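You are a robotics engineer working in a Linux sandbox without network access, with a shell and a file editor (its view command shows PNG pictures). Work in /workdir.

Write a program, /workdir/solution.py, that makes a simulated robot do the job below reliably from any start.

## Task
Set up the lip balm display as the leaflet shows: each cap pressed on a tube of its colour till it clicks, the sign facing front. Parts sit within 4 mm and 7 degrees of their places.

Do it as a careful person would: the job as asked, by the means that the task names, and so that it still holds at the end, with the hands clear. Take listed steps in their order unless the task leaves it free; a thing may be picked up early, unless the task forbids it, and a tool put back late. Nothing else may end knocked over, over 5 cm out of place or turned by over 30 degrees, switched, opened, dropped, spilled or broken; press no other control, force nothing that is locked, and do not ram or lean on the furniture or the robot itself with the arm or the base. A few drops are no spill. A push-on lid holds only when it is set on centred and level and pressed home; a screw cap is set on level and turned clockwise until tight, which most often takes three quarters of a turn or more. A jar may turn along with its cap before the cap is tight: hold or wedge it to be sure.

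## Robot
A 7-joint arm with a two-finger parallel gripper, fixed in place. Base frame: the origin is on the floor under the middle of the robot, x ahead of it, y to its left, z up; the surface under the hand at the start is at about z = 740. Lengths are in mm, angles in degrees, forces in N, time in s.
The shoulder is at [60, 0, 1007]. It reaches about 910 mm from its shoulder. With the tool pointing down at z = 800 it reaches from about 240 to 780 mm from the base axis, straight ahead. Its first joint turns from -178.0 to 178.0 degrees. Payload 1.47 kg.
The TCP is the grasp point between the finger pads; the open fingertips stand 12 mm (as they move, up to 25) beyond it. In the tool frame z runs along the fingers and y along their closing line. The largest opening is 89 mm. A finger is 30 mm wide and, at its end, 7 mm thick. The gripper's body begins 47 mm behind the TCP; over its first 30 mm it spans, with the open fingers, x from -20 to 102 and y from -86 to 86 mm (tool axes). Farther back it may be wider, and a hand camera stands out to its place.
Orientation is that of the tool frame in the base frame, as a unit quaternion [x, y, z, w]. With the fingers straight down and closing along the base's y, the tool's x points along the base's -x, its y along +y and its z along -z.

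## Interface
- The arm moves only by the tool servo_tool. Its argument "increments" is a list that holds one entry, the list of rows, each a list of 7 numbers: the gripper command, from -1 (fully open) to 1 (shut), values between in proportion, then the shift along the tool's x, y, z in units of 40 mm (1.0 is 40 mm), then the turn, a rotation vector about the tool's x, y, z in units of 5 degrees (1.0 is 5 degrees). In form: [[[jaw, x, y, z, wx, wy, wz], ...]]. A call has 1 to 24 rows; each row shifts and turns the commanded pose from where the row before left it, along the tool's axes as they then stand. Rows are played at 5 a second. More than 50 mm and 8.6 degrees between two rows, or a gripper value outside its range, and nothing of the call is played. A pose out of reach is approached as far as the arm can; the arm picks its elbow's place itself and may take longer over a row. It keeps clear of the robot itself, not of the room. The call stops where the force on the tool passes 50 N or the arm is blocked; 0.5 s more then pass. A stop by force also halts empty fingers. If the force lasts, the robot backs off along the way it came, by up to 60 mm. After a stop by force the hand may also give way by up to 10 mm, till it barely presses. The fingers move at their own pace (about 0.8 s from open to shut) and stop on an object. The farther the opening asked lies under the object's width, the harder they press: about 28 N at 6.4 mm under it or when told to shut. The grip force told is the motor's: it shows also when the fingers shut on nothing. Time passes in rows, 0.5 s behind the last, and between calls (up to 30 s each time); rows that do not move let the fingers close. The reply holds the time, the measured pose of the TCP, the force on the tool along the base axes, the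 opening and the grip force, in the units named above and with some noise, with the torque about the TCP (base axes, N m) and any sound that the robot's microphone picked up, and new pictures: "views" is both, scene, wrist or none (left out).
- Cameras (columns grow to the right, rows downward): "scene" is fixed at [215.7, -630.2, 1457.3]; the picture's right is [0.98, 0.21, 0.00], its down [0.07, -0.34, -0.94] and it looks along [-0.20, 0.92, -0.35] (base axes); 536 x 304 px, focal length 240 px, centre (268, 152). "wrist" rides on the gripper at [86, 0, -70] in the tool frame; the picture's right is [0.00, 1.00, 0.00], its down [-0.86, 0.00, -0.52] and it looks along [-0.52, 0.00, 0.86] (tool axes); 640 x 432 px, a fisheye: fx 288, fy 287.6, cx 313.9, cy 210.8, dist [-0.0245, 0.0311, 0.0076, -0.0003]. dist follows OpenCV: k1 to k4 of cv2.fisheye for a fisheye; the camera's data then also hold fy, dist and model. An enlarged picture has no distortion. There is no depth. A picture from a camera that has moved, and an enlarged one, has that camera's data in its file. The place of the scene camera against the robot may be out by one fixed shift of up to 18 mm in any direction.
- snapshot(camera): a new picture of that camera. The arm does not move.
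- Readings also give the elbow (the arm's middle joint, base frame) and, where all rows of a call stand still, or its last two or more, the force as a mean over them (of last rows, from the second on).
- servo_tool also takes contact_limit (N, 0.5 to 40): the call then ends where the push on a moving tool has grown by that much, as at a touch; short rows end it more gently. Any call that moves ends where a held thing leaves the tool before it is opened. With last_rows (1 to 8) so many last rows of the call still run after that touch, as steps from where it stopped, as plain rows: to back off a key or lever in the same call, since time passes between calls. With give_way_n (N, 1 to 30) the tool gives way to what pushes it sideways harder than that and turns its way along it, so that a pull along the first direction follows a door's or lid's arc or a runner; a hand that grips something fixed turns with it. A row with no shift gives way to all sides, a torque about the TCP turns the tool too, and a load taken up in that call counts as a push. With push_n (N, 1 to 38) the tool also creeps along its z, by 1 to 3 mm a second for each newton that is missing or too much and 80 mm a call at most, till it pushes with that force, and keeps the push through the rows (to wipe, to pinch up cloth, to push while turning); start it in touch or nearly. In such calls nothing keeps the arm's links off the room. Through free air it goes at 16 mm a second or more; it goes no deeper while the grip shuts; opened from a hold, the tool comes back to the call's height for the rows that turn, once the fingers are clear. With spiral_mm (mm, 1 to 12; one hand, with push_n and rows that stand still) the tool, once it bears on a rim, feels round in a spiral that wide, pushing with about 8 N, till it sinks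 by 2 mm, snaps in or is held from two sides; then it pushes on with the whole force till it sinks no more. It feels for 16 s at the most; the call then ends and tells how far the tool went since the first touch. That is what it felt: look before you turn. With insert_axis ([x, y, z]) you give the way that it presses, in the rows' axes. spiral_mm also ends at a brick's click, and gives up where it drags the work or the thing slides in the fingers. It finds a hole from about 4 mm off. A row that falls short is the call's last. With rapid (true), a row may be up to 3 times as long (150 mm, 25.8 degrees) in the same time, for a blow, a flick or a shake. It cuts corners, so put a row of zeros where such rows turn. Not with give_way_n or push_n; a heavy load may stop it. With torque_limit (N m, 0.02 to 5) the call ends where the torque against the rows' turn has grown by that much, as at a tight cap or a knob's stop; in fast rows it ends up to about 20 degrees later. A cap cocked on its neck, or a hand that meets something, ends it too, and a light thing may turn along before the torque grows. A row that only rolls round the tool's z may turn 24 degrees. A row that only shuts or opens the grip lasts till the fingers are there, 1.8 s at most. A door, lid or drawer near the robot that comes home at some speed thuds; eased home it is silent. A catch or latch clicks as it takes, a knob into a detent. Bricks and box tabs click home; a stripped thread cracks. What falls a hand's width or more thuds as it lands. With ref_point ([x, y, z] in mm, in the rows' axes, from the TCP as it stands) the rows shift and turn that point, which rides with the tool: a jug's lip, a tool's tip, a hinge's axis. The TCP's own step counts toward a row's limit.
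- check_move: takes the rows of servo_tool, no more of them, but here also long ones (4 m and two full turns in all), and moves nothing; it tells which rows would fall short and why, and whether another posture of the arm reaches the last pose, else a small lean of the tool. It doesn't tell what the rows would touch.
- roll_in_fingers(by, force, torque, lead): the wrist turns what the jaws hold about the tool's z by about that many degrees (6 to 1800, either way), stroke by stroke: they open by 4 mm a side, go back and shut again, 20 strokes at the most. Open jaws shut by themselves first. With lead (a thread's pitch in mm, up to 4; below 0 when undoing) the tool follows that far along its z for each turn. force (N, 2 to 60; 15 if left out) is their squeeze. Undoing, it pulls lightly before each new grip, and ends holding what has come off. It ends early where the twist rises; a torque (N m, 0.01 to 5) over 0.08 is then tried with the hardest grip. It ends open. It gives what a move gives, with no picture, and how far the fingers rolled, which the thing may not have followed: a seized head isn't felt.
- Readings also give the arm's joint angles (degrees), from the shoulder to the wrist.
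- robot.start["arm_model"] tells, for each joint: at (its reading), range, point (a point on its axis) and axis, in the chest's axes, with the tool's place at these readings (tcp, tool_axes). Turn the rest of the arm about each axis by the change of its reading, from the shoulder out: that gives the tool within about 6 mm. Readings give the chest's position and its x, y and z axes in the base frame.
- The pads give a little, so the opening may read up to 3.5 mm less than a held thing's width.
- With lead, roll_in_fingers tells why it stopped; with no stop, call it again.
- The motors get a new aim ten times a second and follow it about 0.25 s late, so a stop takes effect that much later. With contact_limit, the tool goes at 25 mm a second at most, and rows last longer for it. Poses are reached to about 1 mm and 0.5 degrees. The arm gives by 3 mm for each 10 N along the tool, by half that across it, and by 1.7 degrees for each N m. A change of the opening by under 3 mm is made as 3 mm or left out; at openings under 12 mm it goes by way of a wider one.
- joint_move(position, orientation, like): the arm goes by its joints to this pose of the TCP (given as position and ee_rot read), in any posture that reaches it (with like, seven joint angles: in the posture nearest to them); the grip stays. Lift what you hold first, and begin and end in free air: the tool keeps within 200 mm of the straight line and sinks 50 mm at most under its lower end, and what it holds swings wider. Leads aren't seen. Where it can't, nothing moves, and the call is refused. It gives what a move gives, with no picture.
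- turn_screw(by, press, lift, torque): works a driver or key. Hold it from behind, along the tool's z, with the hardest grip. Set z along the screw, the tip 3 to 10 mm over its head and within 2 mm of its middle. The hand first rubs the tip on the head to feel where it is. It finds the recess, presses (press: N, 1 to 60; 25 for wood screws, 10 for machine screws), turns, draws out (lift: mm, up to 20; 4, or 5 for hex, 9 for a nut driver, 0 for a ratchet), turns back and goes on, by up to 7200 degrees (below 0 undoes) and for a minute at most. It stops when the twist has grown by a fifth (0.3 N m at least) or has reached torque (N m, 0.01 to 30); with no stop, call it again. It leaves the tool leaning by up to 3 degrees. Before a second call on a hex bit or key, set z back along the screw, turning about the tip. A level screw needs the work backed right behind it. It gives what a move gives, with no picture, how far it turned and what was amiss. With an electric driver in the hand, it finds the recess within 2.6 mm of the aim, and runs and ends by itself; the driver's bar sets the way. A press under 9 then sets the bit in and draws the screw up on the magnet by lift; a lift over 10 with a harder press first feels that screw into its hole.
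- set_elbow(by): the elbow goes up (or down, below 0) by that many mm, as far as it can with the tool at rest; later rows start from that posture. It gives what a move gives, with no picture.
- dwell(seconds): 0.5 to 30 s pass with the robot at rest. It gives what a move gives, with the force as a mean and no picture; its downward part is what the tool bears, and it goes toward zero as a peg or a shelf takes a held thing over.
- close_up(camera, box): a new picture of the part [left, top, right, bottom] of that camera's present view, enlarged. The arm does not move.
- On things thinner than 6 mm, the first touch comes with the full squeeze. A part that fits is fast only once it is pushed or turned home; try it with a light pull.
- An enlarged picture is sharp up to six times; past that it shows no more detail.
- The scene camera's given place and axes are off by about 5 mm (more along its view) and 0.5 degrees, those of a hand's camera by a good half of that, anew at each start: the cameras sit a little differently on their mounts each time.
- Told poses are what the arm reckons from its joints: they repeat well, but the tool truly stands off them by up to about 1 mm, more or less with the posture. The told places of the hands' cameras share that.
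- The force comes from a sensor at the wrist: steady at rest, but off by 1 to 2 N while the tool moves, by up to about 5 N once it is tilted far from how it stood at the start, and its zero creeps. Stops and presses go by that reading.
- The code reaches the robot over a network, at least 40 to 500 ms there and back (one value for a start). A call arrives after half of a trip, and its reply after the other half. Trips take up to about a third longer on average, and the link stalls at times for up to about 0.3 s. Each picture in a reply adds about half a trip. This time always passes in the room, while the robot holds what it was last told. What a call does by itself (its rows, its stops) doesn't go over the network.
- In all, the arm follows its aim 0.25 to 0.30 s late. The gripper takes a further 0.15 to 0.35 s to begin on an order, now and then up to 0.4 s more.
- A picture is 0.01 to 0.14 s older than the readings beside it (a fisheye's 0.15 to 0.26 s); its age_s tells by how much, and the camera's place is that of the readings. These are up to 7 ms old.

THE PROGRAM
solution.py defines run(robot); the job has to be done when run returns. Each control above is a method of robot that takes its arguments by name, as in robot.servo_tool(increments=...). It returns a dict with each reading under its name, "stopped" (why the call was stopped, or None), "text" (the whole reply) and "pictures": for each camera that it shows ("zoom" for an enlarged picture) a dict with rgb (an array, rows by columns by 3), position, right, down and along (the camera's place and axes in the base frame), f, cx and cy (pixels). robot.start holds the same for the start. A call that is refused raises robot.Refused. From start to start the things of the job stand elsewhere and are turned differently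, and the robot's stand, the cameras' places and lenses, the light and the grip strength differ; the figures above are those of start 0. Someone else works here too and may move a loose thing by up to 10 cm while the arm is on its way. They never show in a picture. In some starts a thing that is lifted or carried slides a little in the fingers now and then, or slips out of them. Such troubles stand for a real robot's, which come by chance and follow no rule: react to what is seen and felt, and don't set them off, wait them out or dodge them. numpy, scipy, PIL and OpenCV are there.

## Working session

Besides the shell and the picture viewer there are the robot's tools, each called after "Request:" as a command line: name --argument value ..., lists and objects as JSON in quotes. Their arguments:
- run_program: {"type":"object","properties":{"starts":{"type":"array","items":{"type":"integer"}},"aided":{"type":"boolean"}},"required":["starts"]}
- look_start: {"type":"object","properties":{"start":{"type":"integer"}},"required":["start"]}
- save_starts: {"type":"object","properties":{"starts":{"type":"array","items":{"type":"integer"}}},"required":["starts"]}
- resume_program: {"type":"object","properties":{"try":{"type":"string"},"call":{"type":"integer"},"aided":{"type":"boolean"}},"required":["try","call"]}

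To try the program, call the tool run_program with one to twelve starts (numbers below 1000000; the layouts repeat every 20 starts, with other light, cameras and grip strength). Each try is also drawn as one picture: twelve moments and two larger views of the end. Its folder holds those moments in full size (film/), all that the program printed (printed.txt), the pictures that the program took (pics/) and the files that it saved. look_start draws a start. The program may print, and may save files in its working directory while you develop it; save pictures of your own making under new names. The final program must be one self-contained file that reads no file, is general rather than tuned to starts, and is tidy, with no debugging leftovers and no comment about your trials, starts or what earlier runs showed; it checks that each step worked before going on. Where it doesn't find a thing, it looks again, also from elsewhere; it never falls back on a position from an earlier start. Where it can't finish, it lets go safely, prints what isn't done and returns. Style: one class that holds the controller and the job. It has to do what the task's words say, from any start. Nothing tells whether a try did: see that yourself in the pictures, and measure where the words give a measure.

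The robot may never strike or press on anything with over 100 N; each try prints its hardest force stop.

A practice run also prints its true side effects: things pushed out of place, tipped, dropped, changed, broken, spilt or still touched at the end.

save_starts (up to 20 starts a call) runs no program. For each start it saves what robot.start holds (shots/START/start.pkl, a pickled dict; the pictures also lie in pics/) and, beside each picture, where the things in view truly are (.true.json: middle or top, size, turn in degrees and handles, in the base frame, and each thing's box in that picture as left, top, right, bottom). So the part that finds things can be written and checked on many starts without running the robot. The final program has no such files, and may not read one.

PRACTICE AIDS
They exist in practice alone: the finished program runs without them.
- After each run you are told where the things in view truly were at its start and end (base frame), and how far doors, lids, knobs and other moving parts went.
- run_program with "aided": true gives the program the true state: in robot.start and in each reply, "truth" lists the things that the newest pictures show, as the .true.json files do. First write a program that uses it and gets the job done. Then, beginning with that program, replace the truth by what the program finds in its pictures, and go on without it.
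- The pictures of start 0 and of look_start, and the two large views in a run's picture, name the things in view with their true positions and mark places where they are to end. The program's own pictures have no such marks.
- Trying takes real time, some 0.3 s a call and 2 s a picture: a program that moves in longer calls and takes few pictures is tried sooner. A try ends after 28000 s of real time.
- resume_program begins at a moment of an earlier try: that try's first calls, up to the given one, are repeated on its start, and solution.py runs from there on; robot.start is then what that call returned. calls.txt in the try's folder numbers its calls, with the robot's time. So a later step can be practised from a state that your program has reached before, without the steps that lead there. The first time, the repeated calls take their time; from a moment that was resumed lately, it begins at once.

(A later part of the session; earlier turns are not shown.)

```bash
cd /workdir && cat src/30_vision.py
```

```text
# ---------------------------------------------------------------- pictures

def table_colour(rgb):
    """The colour of the bare table, which serves as white."""
    pixels = rgb[::3, ::3].reshape(-1, 3) + 1.0
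    tint = np.log(pixels[:, ::2] / pixels[:, 1:2])
    white, limit = np.array([0.05, -0.08]), 0.2
    for _ in range(4):
        grey = (np.linalg.norm(tint - white, axis=1) < limit) & (pixels[:, 1] > np.median(pixels[:, 1]))
        if grey.sum() < 50:
            return np.full(3, pixels[:, 1].mean())
        white, limit = np.median(tint[grey], 0), 0.08
    return np.median(pixels[grey], 0)


def make_view(picture, mount, white, hand, opening, boxes):
    """A picture with its camera's pose put right by mount, and the boxes of what may block its view."""
    left, _, right = np.linalg.svd(np.array([picture["right"], picture["down"], picture["along"]]).T)
    told = pose(picture["position"])
    told[:3, :3] = left @ right
    return SimpleNamespace(
        told=told, camera=told @ mount, hand=hand, cache={}, boxes=boxes,
        fingers=[(hand, low, high) for low, high in finger_boxes(opening)],
        focal=np.array([picture["f"], picture.get("fy", picture["f"])]),
        centre=np.array([picture["cx"], picture["cy"]]), fisheye=picture.get("dist"),
        rgb=picture["rgb"], image=(picture["rgb"] / white).astype(np.float32))


def project(view, points, camera=None):
    camera = view.camera if camera is None else camera
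    local = (np.asarray(points, float) - camera[:3, 3]) @ camera[:3, :3]
    if view.fisheye is None:
        return local[..., :2] / np.maximum(local[..., 2:], 1.0) * view.focal + view.centre
    angle = np.arctan2(np.linalg.norm(local[..., :2], axis=-1, keepdims=True), local[..., 2:])
    bent = angle * (1 + sum(k * np.minimum(angle, 1.4) ** (2 * i + 2) for i, k in enumerate(view.fisheye)))
    return unit(local[..., :2]) * bent * view.focal + view.centre


def pixels_per_mm(view, point):
    return view.focal[0] / np.linalg.norm(np.asarray(point) - view.camera[:3, 3])


def sample(image, pixels, outside=0.0):
    """The image at an array of pixels (..., 2)."""
    flat = pixels.reshape(-1, 2).astype(np.float32)
    rows = np.resize(flat, (len(flat) // 1024 + 1, 1024, 2))
    values = cv2.remap(image, rows, None, cv2.INTER_LINEAR, borderValue=(outside,) * 4)
    return values.reshape(-1, *image.shape[2:])[:len(flat)].reshape(*pixels.shape[:-1], *image.shape[2:])


def inside(view, points):
    pixels = project(view, points)
    return ((pixels > 4) & (pixels < np.array(view.image.shape[1::-1]) - 5)).all(1)


def hidden(view, points, middle):
    """Which points lie outside the picture, or behind the hand or a thing other than that at middle."""
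    boxes = view.fingers + [box for box in view.boxes if distance(middle, box) > 4]
    return ~inside(view, points) | behind(points, boxes, view.camera[:3, 3])


def colour_map(view, colour):
    """1 where the picture has that colour."""
    if "hsv" not in view.cache:
        view.cache["hsv"] = cv2.split(cv2.cvtColor(cv2.GaussianBlur(view.image, (0, 0), 0.8), cv2.COLOR_RGB2HSV))
    if colour not in view.cache:
        hue, strength, value = view.cache["hsv"]

        def tint(low, high, least, most=1.0):
            return (hue > low) & (hue < high) & (strength > least) & (strength <= most) & (value > 0.1)
        masks = {"mint": lambda: tint(112, 172, 0.13), "rose": lambda: tint(305, 356, 0.12),
                 "honey": lambda: tint(37, 62, 0.53) | tint(42, 62, 0.3),
                 "wood": lambda: tint(29, 50, 0.24, 0.6), "brown": lambda: tint(12, 31, 0.33),
                 "blue": lambda: tint(190, 240, 0.2), "green": lambda: tint(80, 172, 0.12),
                 "table": lambda: (strength < 0.14) & (value > 0.3)}
        view.cache[colour] = masks[colour]().astype(np.float32)
    return view.cache[colour]


def edge_map(view, blur):
    """How strongly an edge runs through each pixel, as (cos, sin) of twice its normal's angle."""
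    blur = max(0.7, round(blur * 2) / 2)
    if blur not in view.cache:
        smooth = cv2.GaussianBlur(view.image, (0, 0), 0.6 * blur)
        scale = 0.3 * blur / (smooth.mean(2, keepdims=True) + 0.2)
        gx, gy = cv2.Sobel(smooth, -1, 1, 0) * scale, cv2.Sobel(smooth, -1, 0, 1) * scale
        tensor = cv2.GaussianBlur(np.dstack([(gx * gx - gy * gy).sum(2), (2 * gx * gy).sum(2),
                                             (gx * gx + gy * gy).sum(2)]), (0, 0), 0.6 * blur)
        size = np.sqrt(tensor[..., 2:])
        view.cache[blur] = np.ascontiguousarray(tensor[..., :2] / (size + 1e-4) / (size + 0.15))
    return view.cache[blur]


def seen_edges(view, part, place):
    """The part's outline at that place: its points in its own frame and in the base frame, and
    their normals in the picture."""
    local, tangents = outline(part.kind, apply(inverse(place), view.camera[:3, 3]))
    keep = local[:, 2] >= part.sunk
    local, tangents = local[keep], tangents[keep]
    points = apply(place, local)
    run = unit(project(view, apply(place, local + 0.2 * tangents)) - project(view, points))
    return local, points, run[:, ::-1] * (1, -1)


def colour_share(view, part, place, shifts):
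    """How much of the part's skin shows its colour, for each shift of the place."""
    colour, points = skin(part.kind, part.colour, apply(inverse(place), view.camera[:3, 3]))
    points = apply(place, points)
    visible = ~hidden(view, points, middle_of(part, place))
    if abs(shifts).max() < 12 and visible.sum() > 2:
        points = points[visible]
    return sample(colour_map(view, colour), project(view, points + shifts[:, None])).mean(1)


def scan(view, part, places, shifts, step, count):
    """The count best (score, pose) among all shifts of the places, well apart from one another."""
    found = []
    for place in places:
        middle = shifts.mean(0)
        place, moves = shifted(place, middle), shifts - middle
        colours = colour_share(view, part, place, moves)
        likely = np.argsort(-colours)[:2500]
        likely = likely[colours[likely] > 0.3]
        if not len(likely):
            continue
        _, points, normals = seen_edges(view, part, place)
        thin = slice(None, None, max(1, len(points) // 100))
        if count == 1:
            thin = ~hidden(view, points, middle_of(part, place))
        doubled = np.stack([normals[:, 0] ** 2 - normals[:, 1] ** 2, 2 * normals.prod(1)], 1)[thin]
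        edges = edge_map(view, 0.6 * step * pixels_per_mm(view, points.mean(0)))
        fits = (sample(edges, project(view, points[thin] + moves[likely, None])) * doubled).sum(2).mean(1)
        scores = fits + 0.3 * colours[likely]
        for _ in range(count):
            best = scores.argmax()
            if scores[best] > 0:
                found.append((scores[best], shifted(place, moves[likely[best]])))
            scores[np.linalg.norm(moves[likely] - moves[likely[best]], axis=1) < 3 * step] = 0
    return sorted(found, key=lambda item: -item[0])[:count]


def match_edges(view, part, place, reach):
    """For the outline's visible points: the nearest clear edge within reach (mm) in the picture."""
    local, points, normals = seen_edges(view, part, place)
    visible = ~hidden(view, points, middle_of(part, place))
    local, points, normals = local[visible], points[visible], normals[visible]
    scale = pixels_per_mm(view, apply(place, local.mean(0)) if len(local) else place[:3, 3])
    reach = max(reach * scale, 1.5)
    steps = span(reach + 2, 0.5)
    pixels = project(view, points)
    across = normals[:, None, None] * steps[:, None, None]
    beside = (normals[:, ::-1] * (1, -1))[:, None, None] * span(1.5, 0.75)[:, None]
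    profile = sample(view.image, pixels[:, None, None] + across + beside, np.nan).mean(2)
    rise = np.linalg.norm(profile[:, 4:] - profile[:, :-4], axis=2)
    rise = np.nan_to_num(rise / (profile.mean(2).mean(1, keepdims=True) + 0.2))
    before, here, after = rise[:, :-2], rise[:, 1:-1], rise[:, 2:]
    offsets = steps[3:-3] + 0.25 * (before - after) / np.minimum(before - 2 * here + after, -1e-9)
    peaks = (here >= before) & (here > after) & (here > 0.045)
    merit = np.where(peaks, np.minimum(here, 0.5) ** 0.7 * np.exp(-np.where(peaks, offsets / reach, 0) ** 2), 0)
    best = (np.arange(len(local)), merit.argmax(1))
    found = peaks[best]
    offset = np.where(found, offsets[best], np.inf)
    return SimpleNamespace(local=local[found], normals=normals[found], weight=np.minimum(here[best][found] / 0.2, 1),
                           pixels=pixels[found] + normals[found] * offset[found, None], scale=scale,
                           share=(abs(offset) < max(0.9, 0.3 * scale)).sum() / max(len(local), 28))


def edge_errors(view, matches, place, camera=None):
    """How far (mm) the outline lies from the edges that were matched."""
    apart = project(view, apply(place, matches.local), camera) - matches.pixels
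    return (apart * matches.normals).sum(1) / matches.scale


def refine(view, part, place, play, frame=None, reaches=(2.0, 1.2, 0.7, 0.5)):
    """Fits the pose to the picture's edges. play tells how far it may shift along and turn about
    the axes of frame (by default, level axes at its own origin). Returns pose and quality."""
    frame = pose(place[:3, 3]) if frame is None else frame
    within, play, change = inverse(frame) @ place, np.asarray(play, float), np.zeros(6)

    def placed(by):
        return frame @ pose(*np.split(by * play, 2)) @ within
    for reach in reaches:
        matches = match_edges(view, part, placed(change), reach)
        if len(matches.local) < 8:
            return place, 0.0
        for _ in range(3):
            errors = edge_errors(view, matches, placed(change))
            slopes = np.stack([(edge_errors(view, matches, placed(change + 1e-3 * axis)) - errors) / 1e-3
                               for axis in np.eye(6)], 1)
            weights = matches.weight / (1 + (errors / max(0.3 * reach, 0.4 / matches.scale)) ** 2) / 0.3 ** 2
            change -= np.linalg.solve(slopes.T * weights @ slopes + np.eye(6), slopes.T * weights @ errors + change)
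    place = placed(change)
    matches = match_edges(view, part, place, reaches[-1])
    colour = colour_share(view, part, place, np.zeros((1, 3)))[0]
    return place, matches.share * min(1.0, 0.4 + colour)


def locate(view, part, places, shifts, step, play, frame=None, count=3):
    """The best (pose, quality) of the part among all shifts of the places."""
    fits = [refine(view, part, place, play, frame, (1.2 * step, 0.7 * step, 0.7, 0.5))
            for _, place in scan(view, part, places, shifts, step, count)]
    return max(fits, key=lambda fit: fit[1], default=(places[0], 0.0))


def calibrate(views, stand):
    """The camera's true pose in its told frame, and the stand's pose, from views on all sides."""
    matches = []
    for view in views:
        place, quality = locate(view, stand, [stand.pose @ upright((0, 0, 0), a) for a in span(3, 1.5)],
                                grid(span(16, 2), span(16, 2), [0]), 2, (5, 5, 5, 0.5, 0.5, 3), count=2)
        if quality > 0.5:
            matches.append((view, match_edges(view, stand, place, 0.5), place))
    if len(matches) < 3 or max(gap(m[2], matches[0][2]) for m in matches) > 16:
        return None

    def unpack(x):
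        return pose(x[:3], x[3:6]), stand.pose @ upright((x[6], x[7], 0), x[8])

    def errors(x):
        mount, place = unpack(x)
        return np.concatenate([edge_errors(view, found, place, view.told @ mount) for view, found, _ in matches]
                              + [x[:6] * (0.2, 0.2, 0.2, 2, 2, 2)])
    result = least_squares(errors, np.zeros(9), loss="soft_l1", f_scale=0.5)
    return unpack(result.x) if np.median(abs(result.fun)) < 0.5 else None


def on_level(view, pixel, level):
    """The point at that height which shows at a pixel of the fisheye's picture."""
    offset = (np.asarray(pixel) - view.centre) / view.focal
    angle = bent = np.linalg.norm(offset)
    for _ in range(5):
        angle = bent / (1 + sum(k * angle ** (2 * i + 2) for i, k in enumerate(view.fisheye)))
    ray = view.camera[:3, :3] @ np.append(unit(offset) * np.sin(angle), np.cos(angle))
    return view.camera[:3, 3] + ray * (level - view.camera[2, 3]) / min(ray[2], -0.05)


def blobs(view, colour, least, most):
    """The patches of that colour within the arm's reach and of a size (mm) between least and most,
    as points a little over the table."""
    _, _, stats, middles = cv2.connectedComponentsWithStats(colour_map(view, colour).astype(np.uint8))
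    spots = [(on_level(view, middle, TABLE + 30), np.sqrt(stat[4])) for stat, middle in zip(stats[1:], middles[1:])
             if stat[4] > 8]
    return [spot for spot, size in spots
            if least < size / pixels_per_mm(view, spot) < most and 150 < np.linalg.norm((spot - SHOULDER)[:2]) < 840]


def ground_share(view, colour, point, *radii):
    """How much of the level rings round the point shows that colour."""
    points = np.vstack([ring(point, radius, 24)[0] for radius in radii])
    return sample(colour_map(view, colour), project(view, points)).mean()


def hollowness(view, part, end):
    """How dark an end of the part (0 its foot, 1 its top) looks, as does a cap's mouth or a post's slot."""
    wide, _, top = SIZE[part.kind]
    facing = wide / 2 * along(heading(apply(inverse(part.pose), view.camera[:3, 3])))
    face, flank = [sample(view.image, project(view, apply(part.pose, points))).mean(1) for points in (
        grid(span(4.5, 0.75), span(4.5, 0.75), [end * top]), facing + grid([0], [0], top / 2 + span(4, 1)))]
    if part.kind == "cap":
        return 1 - np.median(face) / np.median(flank)
    return 1 - np.percentile(face, 8) / np.percentile(face, 70)
```

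```bash
cd /workdir && cat src/40_plan.py
```

```text
# ---------------------------------------------------------------- reach, clearance and grips

def azimuth(place):
    return heading(place[:3, 3] - SHOULDER)


def wrist_roll(hand):
    return wrap(azimuth(hand) - hand_yaw(hand))


def stretch(hand):
    """The distance from shoulder to wrist that this pose asks for."""
    x, y, z = (hand[:3, 3] - SHOULDER) @ hand[:3, :3]
    return np.hypot(z - WRIST_BEHIND, np.hypot(x, y) - WRIST_ASIDE)


def wrist_bend(hand):
    """How far the hand points under the forearm's line, as a sine; the wrist flips where this turns negative."""
    wrist = apply(hand, (0, 0, -WRIST_BEHIND)) - SHOULDER
    out, up = np.hypot(*wrist[:2]) - WRIST_ASIDE, wrist[2]
    reach = np.hypot(out, up)
    fold = np.arccos(np.clip((FOREARM ** 2 + reach ** 2 - UPPER_ARM ** 2) / (2 * FOREARM * reach), -1, 1))
    slope = np.arctan2(up, out) - fold - np.radians(FOREARM_DROOP)
    return hand[:3, 2] @ (np.sin(slope) * along(heading(wrist)) - np.cos(slope) * UP)


def arm_pose(model, joints):
    """The hand's pose at these joint angles."""
    hand = pose(model["tcp"])
    hand[:3, :3] = np.transpose(model["tool_axes"])
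    for joint, at, axis, point in reversed(list(zip(joints, model["at"], model["axis"], model["point"]))):
        hand = pose(point, (joint - at) * np.array(axis)) @ shifted(hand, -np.array(point))
    return raised(hand, SHOULDER[2])


def within_reach(hand):
    for _ in range(5):
        hand = shifted(hand, (np.clip(stretch(hand), ARM_FOLDED, ARM_LENGTH) - stretch(hand)) * along(azimuth(hand)))
    return hand


@lru_cache
def hand_points(opening=OPEN):
    """Points all through the tapering fingers, the gripper's body and the camera's bracket."""
    fingers = [(x, side * (opening / 2 + share * np.interp(up, (0, 18, 34, 40), (7.5, 14, 17, 28))), fingertip(opening) - up)
               for x, side, share, up in grid(span(FINGER_HALF, FINGER_HALF / 2), (-1, 1), (0, 0.5, 1), range(0, 73, 4))]
    body = [grid(np.linspace(back, 104, 12), np.linspace(-66, 66, 12), depths)
            for back, depths in ((-22, (-47, -62)), (-48, (-77, -100, -130, -160)))]
    return np.vstack([fingers, *body])


def lowest(hand):
    return apply(hand, hand_points())[:, 2].min()


def strain(hand, boxes, opening=OPEN):
    """How awkward a pose of the hand is among these obstacles; infinite if it can't be taken."""
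    length, bend = stretch(hand), wrist_bend(hand)
    if not ARM_FOLDED < length < ARM_LENGTH or bend < -0.2 or abs(wrist_roll(hand)) > WRIST_ROLL:
        return np.inf
    points = apply(hand, hand_points(opening))
    if points[:, 2].min() < TABLE + 1:
        return np.inf
    clear = min([distance(points, box).min() for box in boxes if distance(hand[:3, 3], box) < 210], default=99)
    if clear < 1:
        return np.inf
    return ((wrist_roll(hand) / 130) ** 2 + (max(14 - clear, 0) / 4) ** 2 + (180 - lean_of(hand)) / 20
            + max(length + 12 - ARM_LENGTH, 0) / 8 + max(ARM_FOLDED + 60 - length, 0) / 30 + 15 * max(0.15 - bend, 0))


def headroom(points, box, margin):
    """How far the points must rise to pass over the box with that margin."""
    heights = corners_of(box)[:, 2]
    near = distance(points * (1, 1, 0) + heights.mean() * UP, box) < margin
    return heights.max() + margin - points[near, 2].min(initial=np.inf)


def make_grip(part, hand, hold, cost=0.0):
    """hold is the part's pose in the tool frame, cost how awkward the grip is in itself."""
    endwise = min(abs(hold[1, 2]), 1.0) * lying(part)
    width = endwise * SIZE[part.kind][2] + np.sqrt(1 - endwise ** 2) * WIDTHS[part.kind]
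    opening = max(width + 8, OPEN + 13 * (part.kind == "sign"))
    return SimpleNamespace(hand=hand, hold=hold, cost=cost, width=width, opening=opening)


def low_grip(part, point, yaw, pitch, width=0.0, cost=0.0):
    """The grip with the fingertips just over that point."""
    tips = point + (2.5 + FINGER_HALF * abs(np.sin(np.radians(pitch)))) * UP
    hand = hand_pose(tips, yaw, pitch) @ pose((0, 0, -fingertip(width)))
    return make_grip(part, hand, inverse(hand) @ part.pose, cost)


def lying_grips(part):
    """Grips that can stand the part up, and others, by its flanks or its ends, that can only move it."""
    axis, (wide, _, length) = heading(part.pose[:3, 2]), SIZE[part.kind]

    def under(at):
        return apply(part.pose, (0, 0, at)) - wide / 2 * UP
    ways = [low_grip(part, under(at), axis + turn, pitch) for turn, pitch, at in RIGHTING_GRIPS[part.kind]]
    for yaw in (axis, axis + 180):
        for at in np.linspace(5, length - 5, 2 + int(length / 30)):
            ways += [low_grip(part, under(at) + ahead * along(yaw), yaw, pitch, cost=1)
                     for pitch, ahead in ((0, 0), (0, -11), (0, 11), (20, 10), (40, 12))]
        if length < FULL_OPENING - 8 and abs(lean_of(part.pose) - 90) < 8:
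            for turn, aside, lift in grid(range(15, 180, 15) if part.kind == "cap" else [90], (0, -9, 9, -12, 12), (0, 6.5)):
                ways.append(low_grip(part, under(length / 2) + aside * along(yaw + turn) + lift * UP, yaw + turn, 0, length,
                                     2 + abs(aside) / 6 + lift + 8 * (turn != 90)))
    return ways


def grips(part):
    """The ways to take the part."""
    if lying(part):
        return lying_grips(part)
    (height, depth), is_sign, is_cap = GRIPS[part.kind], part.kind == "sign", part.kind == "cap"
    place = upright(part.pose[:3, 3] if standing(part) else ground_under(part), heading(part.pose[:3, 0]))
    if part.kind == "tube":
        place = part.pose
    ways = [] if standing(part) else [low_grip(part, place[:3, 3] + 8 * along(yaw), yaw, -10) for yaw in range(0, 360, 15)]
    for yaw, pitch, aside, lean, higher in grid(np.arange(0, 360, TURNS[part.kind]), (0, 12, 24), ASIDES[part.kind],
                                                span(3.5 * is_sign, 3.5), (0, 4.5) if is_cap else [0]):
        back = FINGER_HALF * np.tan(np.radians(pitch)) * is_cap
        grip = hand_pose((0, 0, height + higher), yaw, pitch) @ pose((aside, 0, -depth - back))
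        hand = place @ pose(turn=(lean, 0, 0)) @ grip
        hold = inverse(grip) if standing(part) else inverse(hand) @ part.pose
        ways.append(make_grip(part, hand, hold, (aside / (90 if is_sign else 3.6)) ** 2 + 2 * higher))
    return ways


def all_turns(kind, place):
    """The poses that count as this place."""
    return [place @ upright((0, 0, 0), a) for a in (range(0, 360, 15) if kind in ("tube", "cap") else [0])]


def righted_places(part, hold, spot):
    """The poses in which the part, held so, can be left to stand at this spot of the table. A cap is
    left tilted, to keep the hand off the table, and tips the rest of the way: from lying onto its
    foot, from its head onto its side."""
    pitch = np.degrees(np.arctan2(hold[0, 2], -hold[2, 2]))
    if part.kind == "cap" and (-30 < pitch < 82 or 160 < pitch < 175):
        pitch = np.clip(pitch, -12, 64)
    if abs(hold[1, 2]) > 0.2 or abs(pitch) > 70:
        return []
    places = [hand_pose((0, 0, 0), yaw, pitch) @ hold for yaw in azimuth(pose(spot)) + span(120, 20)]
    rims = np.vstack([ring((0, 0, z), SIZE[part.kind][0] / 2, 12)[0] for z in (0, SIZE[part.kind][2])])
    return [shifted(place, spot - (*middle_of(part, place)[:2], apply(place, rims)[:, 2].min())) for place in places]


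def moved_places(part, hold, spot):
    """The poses at this spot of the table in which the part rests as it did; if lying, across the arm's reach."""
    rest = inverse(upright(ground_under(part), heading(part.pose[:3, 2 * lying(part)]))) @ part.pose
    turns = (-110, -90, -70, 70, 90, 110) if lying(part) else range(0, 360, 45)
    return [upright(spot, azimuth(pose(spot)) + turn) @ rest for turn in turns]
```

```bash
cd /workdir && sed -n 1,400p src/50_job.py
```

```text
# ---------------------------------------------------------------- the controller and the job

def new_part(kind, colour=None, place=None, sunk=0):
    """sunk is how much of its foot is hidden in a hole, quality how well it fitted the picture,
    at_home whether it was found in its holder."""
    return SimpleNamespace(kind=kind, colour=colour, pose=place, sunk=sunk, quality=0.0, at_home=False)


def alike(a, b):
    return (a.kind, a.colour) == (b.kind, b.colour)


def ways_to_rest(kind, fallen, may_lean):
    """(ground, tilts, play) for each way in which a part may be found."""
    flat = (4, 4, 0.01, 0.01, 0.01, 6)
    if kind == "sign":
        return [(RESTS[kind], [pose(turn=(lean, 0, 0)) for lean in (-8, -4, 4, 8)], (4, 4, 0.01, 1.5, 1.5, 6))]
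    if not fallen:
        askew = [(RESTS[kind], [pose(turn=9 * along(a)) for a in range(0, 360, 60)], (4, 4, 0.01, 3, 3, 6))]
        grounds = dict.fromkeys([RESTS[kind]] + GROUNDS[:1 if kind == "post" else None])
        return [(ground, [pose()], flat) for ground in grounds] + askew * (may_lean and kind == "tube")
    leaning = [(GROUNDS[0], [laid(kind, slope) for slope in SLOPES], (4, 4, 1.5, 6, 6, 6))]
    return [(ground, [laid(kind)], flat) for ground in GROUNDS] + leaning * (may_lean and kind != "cap")


def leaflet_steps():
    """The steps in their order; a step's seat is its part's place in the stand's frame."""
    steps = []
    for row, (y, level) in ROWS.items():
        for kind, z in (("tube", level - TUBE_DEPTH), ("cap", level - TUBE_DEPTH + SHOULDER_OF_TUBE)):
            steps += [(f"{colour} {kind} of the {row} row", kind, colour, upright((x, y, z)))
                      for colour, x in COLUMNS.items()]
    foot = SIZE["stand"][2] - POST_DEPTH
    steps += [("left post", "post", None, upright((-POST_X, POST_Y, foot))),
              ("right post", "post", None, upright((POST_X, POST_Y, foot), 180)),
              ("sign", "sign", None, upright((0, POST_Y, foot + SIZE["post"][2] - SLOT_DEPTH)))]
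    return [SimpleNamespace(name=name, kind=kind, colour=colour, seat=seat, done=False)
            for name, kind, colour, seat in steps]


class DisplayJob:
    """A step that goes wrong raises RuntimeError, and is tried again after a new look round."""

    def __init__(self, robot):
        self.robot = robot
        self.steps = leaflet_steps()
        self.stand = new_part("stand")
        self.loose, self.holders = [], {}
        self.held = self.grip = None   # the part in the fingers, and how it was taken
        self.mishaps = []   # the points of the table where parts were lost or set down
        self.heard = ""
        self.read(robot.start)
        self.aim, self.jaws = self.hand, self.opening
        self.mount, self.white = np.eye(4), None
        self.lens = self.overview()

    # ------------------------------------------------------------ the arm

    def read(self, reply):
        self.hand = pose(reply["position"])
        self.hand[:3, :3] = Rotation.from_quat(reply["ee_rot"]).as_matrix()
        self.opening, self.joints = reply["gripper_width"], reply["joint angles"]
        self.heard += str(reply.get("heard") or "")

    def play(self, aims, **options):
        """Takes the tool through these poses; tells why it was stopped on the way, if it was."""
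        for first in range(0, len(aims), 24):
            rows, start = [], self.aim
            for aim in aims[first:first + 24]:
                change, self.aim = inverse(self.aim) @ aim, aim
                rows.append([1 - 2 * min(self.jaws / FULL_OPENING, 1), *change[:3, 3] / 40, *turn_of(change) / 5])
            reply = self.robot.servo_tool(increments=[np.array(rows).tolist()], **options)
            self.read(reply)
            lag = inverse(self.aim) @ self.hand
            if "on the row's line" in (reply["stopped"] or ""):
                way = unit((self.aim - start)[:3, 3])
                self.aim = shifted(self.aim, way * (way @ (self.hand - self.aim)[:3, 3]))
            elif reply["stopped"] or "push_n" in options:
                self.aim = self.hand
            elif "contact_limit" in options:
                pass
            elif np.linalg.norm(lag[:3, 3]) > 2:
                self.aim = self.hand
            else:
                self.aim = self.aim @ pose(0.3 * lag[:3, 3], 0.3 * turn_of(lag))
            if reply["stopped"]:
                return reply["stopped"]
        return ""

    def path(self, goal, step):
        """Poses from the present aim to goal, turning the way round that the wrist allows."""
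        ends = (self.aim, goal)
        rolls = (self.joints[6] + wrap(wrist_roll(self.aim) - self.joints[6]), wrist_roll(goal))
        yaws = [azimuth(end) - roll for end, roll in zip(ends, rolls)]
        start, stop = [np.r_[end[:3, 3], yaw, turn_of(inverse(hand_pose((0, 0, 0), yaw)) @ end)]
                       for end, yaw in zip(ends, yaws)]
        way = stop - start
        count = int(max(np.linalg.norm(way[:3]) / step, (abs(way[3]) + np.linalg.norm(way[4:])) / 7.5)) + 1
        return [within_reach(hand_pose(at[:3], at[3]) @ pose(turn=at[4:]))
                for at in np.linspace(start, stop, count + 1)[1:]]

    def follow(self, aims):
        """Through free air."""
        stop = self.play(aims + aims[-1:])
        if "left the tool" in stop and not self.held:
            self.move(aims[-1])
        elif stop or np.linalg.norm((self.hand - aims[-1])[:3, 3]) > 10:
            raise RuntimeError(f"a move fell short ({stop or 'out of reach'})")

    def move(self, goal, step=35.0):
        self.follow(self.path(goal, step))

    def feel_to(self, goal, step=2.0, limit=5.0):
        """Slowly, up to a touch; tells if there was one."""
        return self.play(self.path(goal, step), contact_limit=limit)

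    def set_jaws(self, opening):
        self.jaws = opening
        self.play([self.aim] * 3)

    def unwind(self):
        """Brings the arm, high over the table, to its plain posture; in stages where there is no way in one."""
        self.play(self.path(raised(self.aim, max(HIGH - self.aim[2, 3], 0)), 25))
        plain, share = np.array([azimuth(self.aim), *PLAIN_JOINTS]), 1.0
        for _ in range(12):
            joints = self.joints + share * (plain - self.joints)
            goal = arm_pose(self.robot.start["arm_model"], joints)
            try:
                self.read(self.robot.joint_move(position=[*goal[:2, 3], max(goal[2, 3], HIGH)], like=joints.tolist(),
                                                orientation=Rotation.from_matrix(goal[:3, :3]).as_quat().tolist()))
                self.aim = self.hand
                if share == 1:
                    return
                share = 1.0
            except self.robot.Refused:
                share *= 0.6

    def bulk(self):
        """Points through the hand and its load, in the tool frame."""
        if not self.held:
            return hand_points()
        _, low, high = box_of(self.held)
        load = grid(*[np.linspace(a, b, 2 + int((b - a) / 15)) for a, b in zip(low, high)])
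        return np.vstack([hand_points(), apply(self.grip.hold, load)])

    def overhead(self, hand):
        """That pose, raised till the hand and its load pass over everything."""
        tops = [corners_of(box)[:, 2].max() for box in self.obstacles()] + [TABLE + SIZE["post"][2] + 5]
        return raised(hand, max(max(tops) + 15 - apply(hand, self.bulk())[:, 2].min(), 0))

    def travel(self, goal):
        """Up, across and down; an arm that has become twisted is first unwound."""
        above, start = self.overhead(goal), self.overhead(self.aim)
        if start[2, 3] > self.aim[2, 3] + 1:
            self.play(self.path(start, 25))
        if abs(self.joints[2]) > 30 or abs(self.joints[4]) > 80 or self.joints[5] < 10 or self.hand[2, 3] < start[2, 3] - 10:
            self.unwind()
        self.move(above, 20 if self.held else 35)
        if above[2, 3] > goal[2, 3] + 1:
            self.move(goal, 20)

    def carry(self, goal):
        """Takes the held part to goal gently, and low over what lies on the way."""
        aims, boxes = [self.aim] + self.path(goal, 14), self.obstacles()
        needs = [max(TABLE + 32 - points[:, 2].min(), 0, *[headroom(points, box, 12) for box in boxes])
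                 for points in (apply(aim, self.bulk()) for aim in aims)]
        lifts = [max(need - 12 * max(abs(i - j) - 1, 0) for j, need in enumerate(needs)) for i in range(len(aims))]
        self.move(raised(self.aim, lifts[0]), 12)
        self.follow([raised(aim, lift) for aim, lift in zip(aims[1:], lifts[1:])])
        if lifts[-1] > 1:
            self.move(goal, 8)

    def parts(self):
        return self.loose + [self.seated(step) for step in self.steps if step.done]

    def steps_of_stand(self):
        if self.stand.pose is None:
            return []
        place, low, high = box_of(self.stand)
        return [(place, low, np.array([*high[:2], ROWS["front"][1]])), (place, np.array([low[0], STEP_Y, 0]), high)]

    def terrain(self):
        """The boxes of the stand and the holders."""
        return self.steps_of_stand() + [(place, low + (1.5, 1.5, 0), high - (1.5, 1.5, 0))
                                        for place, low, high in map(box_of, self.holders.values())]

    def obstacles(self, but=None):
        """The boxes of all that stands on the table, but for the parts at that pose."""
        return self.terrain() + [box_of(part) for part in self.parts() if but is None or gap(part.pose, but) > 8]

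    # ------------------------------------------------------------ the camera

    def screens(self):
        """The boxes of what may block the camera's view."""
        held = [box_of(self.held, self.hand @ self.grip.hold)] if self.held else []
        return self.steps_of_stand() + [box_of(part) for part in self.parts()] + held

    def overview(self):
        picture = self.robot.snapshot(camera="wrist")["pictures"]["wrist"]
        white = table_colour(picture["rgb"]) if self.white is None else self.white
        return make_view(picture, self.mount, white, self.hand, self.opening, self.screens())

    def close_up(self, points, margin):
        """An enlarged picture of these points, with a margin (mm) round them."""
        points = np.atleast_2d(points)
        camera = self.hand @ inverse(self.lens.hand) @ self.lens.told @ self.mount
        pixels = project(self.lens, points, camera)
        pads = self.lens.focal[0] * np.arctan(margin / np.linalg.norm(points - camera[:3, 3], axis=1))[:, None]
        low, high = (pixels - pads).min(0), (pixels + pads).max(0)
        size = np.array(self.lens.image.shape[1::-1])
        half = min(max((high - low).max() / 2, 45), 200)
        middle = np.clip((low + high) / 2, half, size - half)
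        box = np.r_[middle - half, middle + half].astype(int).tolist()
        picture = self.robot.close_up(camera="wrist", box=box)["pictures"]["zoom"]
        return make_view(picture, self.mount, self.white, self.hand, self.opening, self.screens())

    def viewpoint(self, point, yaw, distance, pitch):
        """The hand's pose that has the point in the middle of the picture."""
        hand = hand_pose((0, 0, 0), yaw, pitch)
        eye = hand @ inverse(self.lens.hand) @ self.lens.told
        return shifted(hand, point - apply(eye, (0, 0, distance)))

    def cover(self, part, hand):
        """How much of the part the stand hides from the camera, with the hand there."""
        eye = (hand @ inverse(self.lens.hand) @ self.lens.told)[:3, 3]
        return behind(corners_of(box_of(part)), self.steps_of_stand(), eye).mean()

    def look_from(self, part, point, *sides):
        """Takes the camera to where it looks down at that point of the part from about one of these headings."""
        hands = [(abs(turn) / 20, self.overhead(self.viewpoint(point, side + turn + back, 250, pitch)))
                 for side in sides for turn in span(60, 20) for back, pitch in ((0, 0), (0, 30), (180, 60))]
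        self.travel(min(hands, key=lambda choice: choice[0] + strain(choice[1], []) + 10 * self.cover(part, choice[1]))[1])

    def stations(self, middle, spots=()):
        """Goes to one viewpoint after another round that azimuth, and over the spots, with an overview from each."""
        self.jaws = 0 if self.held else OPEN
        hands = [hand_pose(SHOULDER + radius * along(middle + turn) + 73 * UP, middle + turn, pitch)
                 for turn, radius, pitch in STATIONS]
        hands[2:2] = [self.overhead(within_reach(self.viewpoint(spot, azimuth(pose(spot)) + turn, 340, 15)))
                      for spot in spots for turn in (-100, 0, 100)]
        for hand in hands:
            try:
                self.travel(hand)
            except RuntimeError:
                self.unwind()
            yield self.overview()

    # ------------------------------------------------------------ finding things

    def find_stand(self):
        for view in self.stations(azimuth(self.hand if self.stand.pose is None else self.stand.pose)):
            if self.white is None:
                self.white = table_colour(view.rgb)
            for spot in blobs(view, "brown", 60, 220):
                places = [upright((*spot[:2], TABLE), yaw) for yaw in range(0, 360, 6)]
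                place, quality = locate(view, self.stand, places, grid(span(48, 4), span(48, 4), [0]), 4,
                                        (10, 10, 0.01, 0.01, 0.01, 5))
                if quality > (0.55 if self.stand.pose is not None and gap(place, self.stand.pose) < 10 else 0.7):
                    self.stand.pose = upright((*place[:2, 3], TABLE), heading(place[:3, 0]))
                    return
        raise RuntimeError("the stand is not in sight")

    def calibrate_camera(self):
        middle, views = self.stand.pose[:3, 3] + 20 * UP, []
        for roll, distance, pitch in ((-120, 270, 0), (-40, 230, 0), (40, 250, 25), (120, 230, 0)):
            self.travel(self.viewpoint(middle, azimuth(self.stand.pose) - roll, distance, pitch))
            views.append(self.close_up(middle, 115))
        result = calibrate(views, self.stand)
        if result is None:
            raise RuntimeError("the views of the stand don't agree")
        self.mount, self.stand.pose = result

    def seated(self, step):
        return new_part(step.kind, step.colour, self.stand.pose @ step.seat, SINKS[step.kind] * (step.kind != "cap"))

    def missing(self, sort):
        """Whether fewer such parts are known than are still needed."""
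        return sum(alike(part, sort) for part in self.loose) < sum(alike(step, sort) and not step.done for step in self.steps)

    def recognise(self, view, sort, spot, radius, step, others, yaws=None, fallen=False):
        """The part of that sort which fits best within radius of the spot, clear of the others. It may rest
        in its holder, on any ground that is there or against something; the spot is 25 mm over its ground."""
        kind, eye = sort.kind, view.camera[:3, 3]
        if yaws is None and kind == "sign":
            yaws = heading(spot - eye) - 90 + span(76, 4)
        elif yaws is None:
            yaws = range(0, 360, 8 if kind == "post" else 12) if fallen or kind == "post" else [0]
        best, merit = new_part(kind, sort.colour), 0
        for (colour, level, sunk), tilts, play in ways_to_rest(kind, fallen, bool(self.mishaps)):
            middle = eye + (spot - eye) * (TABLE + level + 25 - eye[2]) / (spot[2] - eye[2])
            shifts = grid(span(radius, step), span(radius, step), [0]) + (*middle[:2], 0)
            part, leaning = new_part(kind, sort.colour, sunk=sunk), fallen and len(tilts) > 1
            part.at_home = (colour, level, sunk) == RESTS[kind] and not fallen
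            shifts = shifts[leaning | self.allows(part, shifts, level, others)]
            if not len(shifts) or ground_share(view, colour, middle - (25 - sunk) * UP, 15, radius + 8) < 0.06:
                continue
            places = [upright((0, 0, TABLE + level), yaw) @ tilt for yaw in yaws for tilt in tilts]
            part.pose, part.quality = locate(view, part, places, shifts, step, play)
            share = ground_share(view, colour, ground_under(part) + sunk * UP, 14)
            score = part.quality + 0.3 * share + 0.05 * part.at_home - 0.05 * leaning
            if score > merit and (self.leans(part, others) if leaning else self.allows(part, middle_of(part)[None], level, others)[0]):
                best, merit = part, score
            if merit > 1.05:
                break
        return best

    def allows(self, part, points, level, others):
        """Under which of the points the part can rest at that level: clear of the others, and in its holder
        or on the ground there. A post is astray only where one may have been left."""
        flat, holder = points * (1, 1, 0), self.holders.get(HOLDERS[part.kind])
        possible = np.ones(len(points), bool)
        for other in others:
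            possible &= distance(flat + middle_of(other)[2] * UP, box_of(other)) > 6
        if part.at_home:
            return possible & (holder is None or levels_at(points, [box_of(holder)]) > 0)
        if part.kind == "post":
            possible &= np.any([np.linalg.norm(flat - spot * (1, 1, 0), axis=1) < 220 for spot in self.mishaps], 0)
        return possible & (levels_at(points, self.terrain()) == level)

    def leans(self, part, others):
        """Whether the part, with one end on the table, touches something and passes through nothing."""
        nearest = min(distance(axis_of(part), box).min() for box in self.terrain() + [box_of(other) for other in others])
        return 2 < nearest < 13 and abs(ground_under(part)[2] - TABLE) < 5 and lying(part)

    def finds(self, overview, views, sort, fallen, anywhere):
        """What might be parts of that sort at the overview's patches of its colour or in the rack, on the stand
        and by other parts only if anywhere; views gathers the close-ups taken for it."""
        shade, least, most, radius = PATCHES[sort.kind]
        likeliest = self.mishaps[-1] if fallen and self.mishaps else self.stand.pose[:3, 3]
        spots = sorted(blobs(overview, shade or sort.colour, least, most), key=lambda spot: np.linalg.norm(spot - likeliest))
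        if shade and not fallen and "rack" in self.holders:
            spots.insert(0, self.holders["rack"].pose[:3, 3] + 30 * UP)
        tall = [box for box in self.obstacles() if box[2][2] > 25 and sort.colour and not anywhere]
        found = []
        for spot in spots:
            if gap(pose(spot), self.stand.pose) > KIT_RADIUS or any(distance(spot, box) < 8 for box in tall):
                continue
            for _ in range(3):
                if not self.missing(sort):
                    return
                rim = ring(spot, radius + 15, 8)[0]
                if not any(inside(view, rim).all() for view in views):
                    views.append(self.close_up(spot, 115))
                view = next((view for view in views if inside(view, rim).all()), views[-1])
                view.boxes = self.screens()
                part = self.recognise(view, sort, spot, radius, 2.5, self.parts() + found, fallen=fallen)
                if part.quality > 0.5 and not inside(view, corners_of(box_of(part))).all():
                    part = self.look_closer(part, 20, self.parts() + found)[1]
                if part.quality < 0.5 or not inside(overview, corners_of(box_of(part))).all():
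                    break
                found.append(part)
                yield part

    def take_stock(self):
        """Finds the loose parts and their holders, from one viewpoint after another till none is missing. A part
        that is astray or fits poorly counts once it has shown at the same place from two viewpoints."""
        known, self.holders, self.loose, hunches = self.holders, {}, [], []
        sorts = [new_part(kind, colour) for kind in ("tube", "cap") for colour in COLUMNS] + [new_part("post"), new_part("sign")]
        for count, overview in enumerate(self.stations(azimuth(self.stand.pose), self.mishaps[-1:])):
            views, earlier = [], list(hunches)
            for fallen, sort in [(False, sort) for sort in sorts] + [(True, sort) for sort in sorts if count and sort.kind != "sign"]:
                for part in self.finds(overview, views, sort, fallen, count > 0):
                    twins = [other for other in earlier if alike(other, part) and lying(other) == fallen
                             and np.linalg.norm(middle_of(other) - middle_of(part)) < 3 + SIZE[part.kind][2] / 15]
                    if part.quality > (0.82 if part.at_home else 0.95) or any(part.quality + twin.quality > 1.3 for twin in twins):
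                        self.loose.append(max(twins + [part], key=lambda part: part.quality))
                    else:
                        hunches.append(part)
                if not fallen:
                    self.find_holder(overview, HOLDERS[sort.kind], known)
            self.loose = [part for part in self.loose if not part.at_home or self.allows(part, middle_of(part)[None], 0, [])[0]]
            if not any(self.missing(sort) for sort in sorts):
                break
        self.holders = known | self.holders

    def find_holder(self, view, kind, known):
        """Looks for a holder that hasn't been found yet: under its parts, and where it was known to be."""
        seeds = [part for part in self.loose if part.at_home and HOLDERS[part.kind] == kind][:2] + [known.get(kind)]
        holder = new_part(kind, HOLDER_COLOURS[kind])
        for seed in seeds if kind not in self.holders else []:
            if seed is not None:
                view.boxes = self.screens()
                places = [upright((*seed.pose[:2, 3], TABLE), yaw) for yaw in range(0, 180, 5)]
                holder.pose, quality = locate(view, holder, places, grid(span(68, 4), span(68, 4), [0]), 4,
                                              (10, 10, 0.01, 0.01, 0.01, 5))
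                if quality > 0.58:
                    self.holders[kind] = holder
                    return

    def look_closer(self, part, radius, others):
        """A close-up of the part, and the best fit in it within radius."""
        view = self.close_up(corners_of(box_of(part)), radius + 8)
        if lying(part):
            yaws = heading(part.pose[:3, 2]) + grid((0, 180) if part.kind == "tube" else (0,), span(radius, 6)).sum(1)
        else:
            yaws = heading(part.pose[:3, 0]) + {"post": grid(range(0, 360, 90), span(6, 6)).sum(1),
                                                "sign": span(radius / 3, 2)}.get(part.kind, np.zeros(1))
        return view, self.recognise(view, part, ground_under(part) + 25 * UP, radius, 1.5, others, yaws, lying(part))
```

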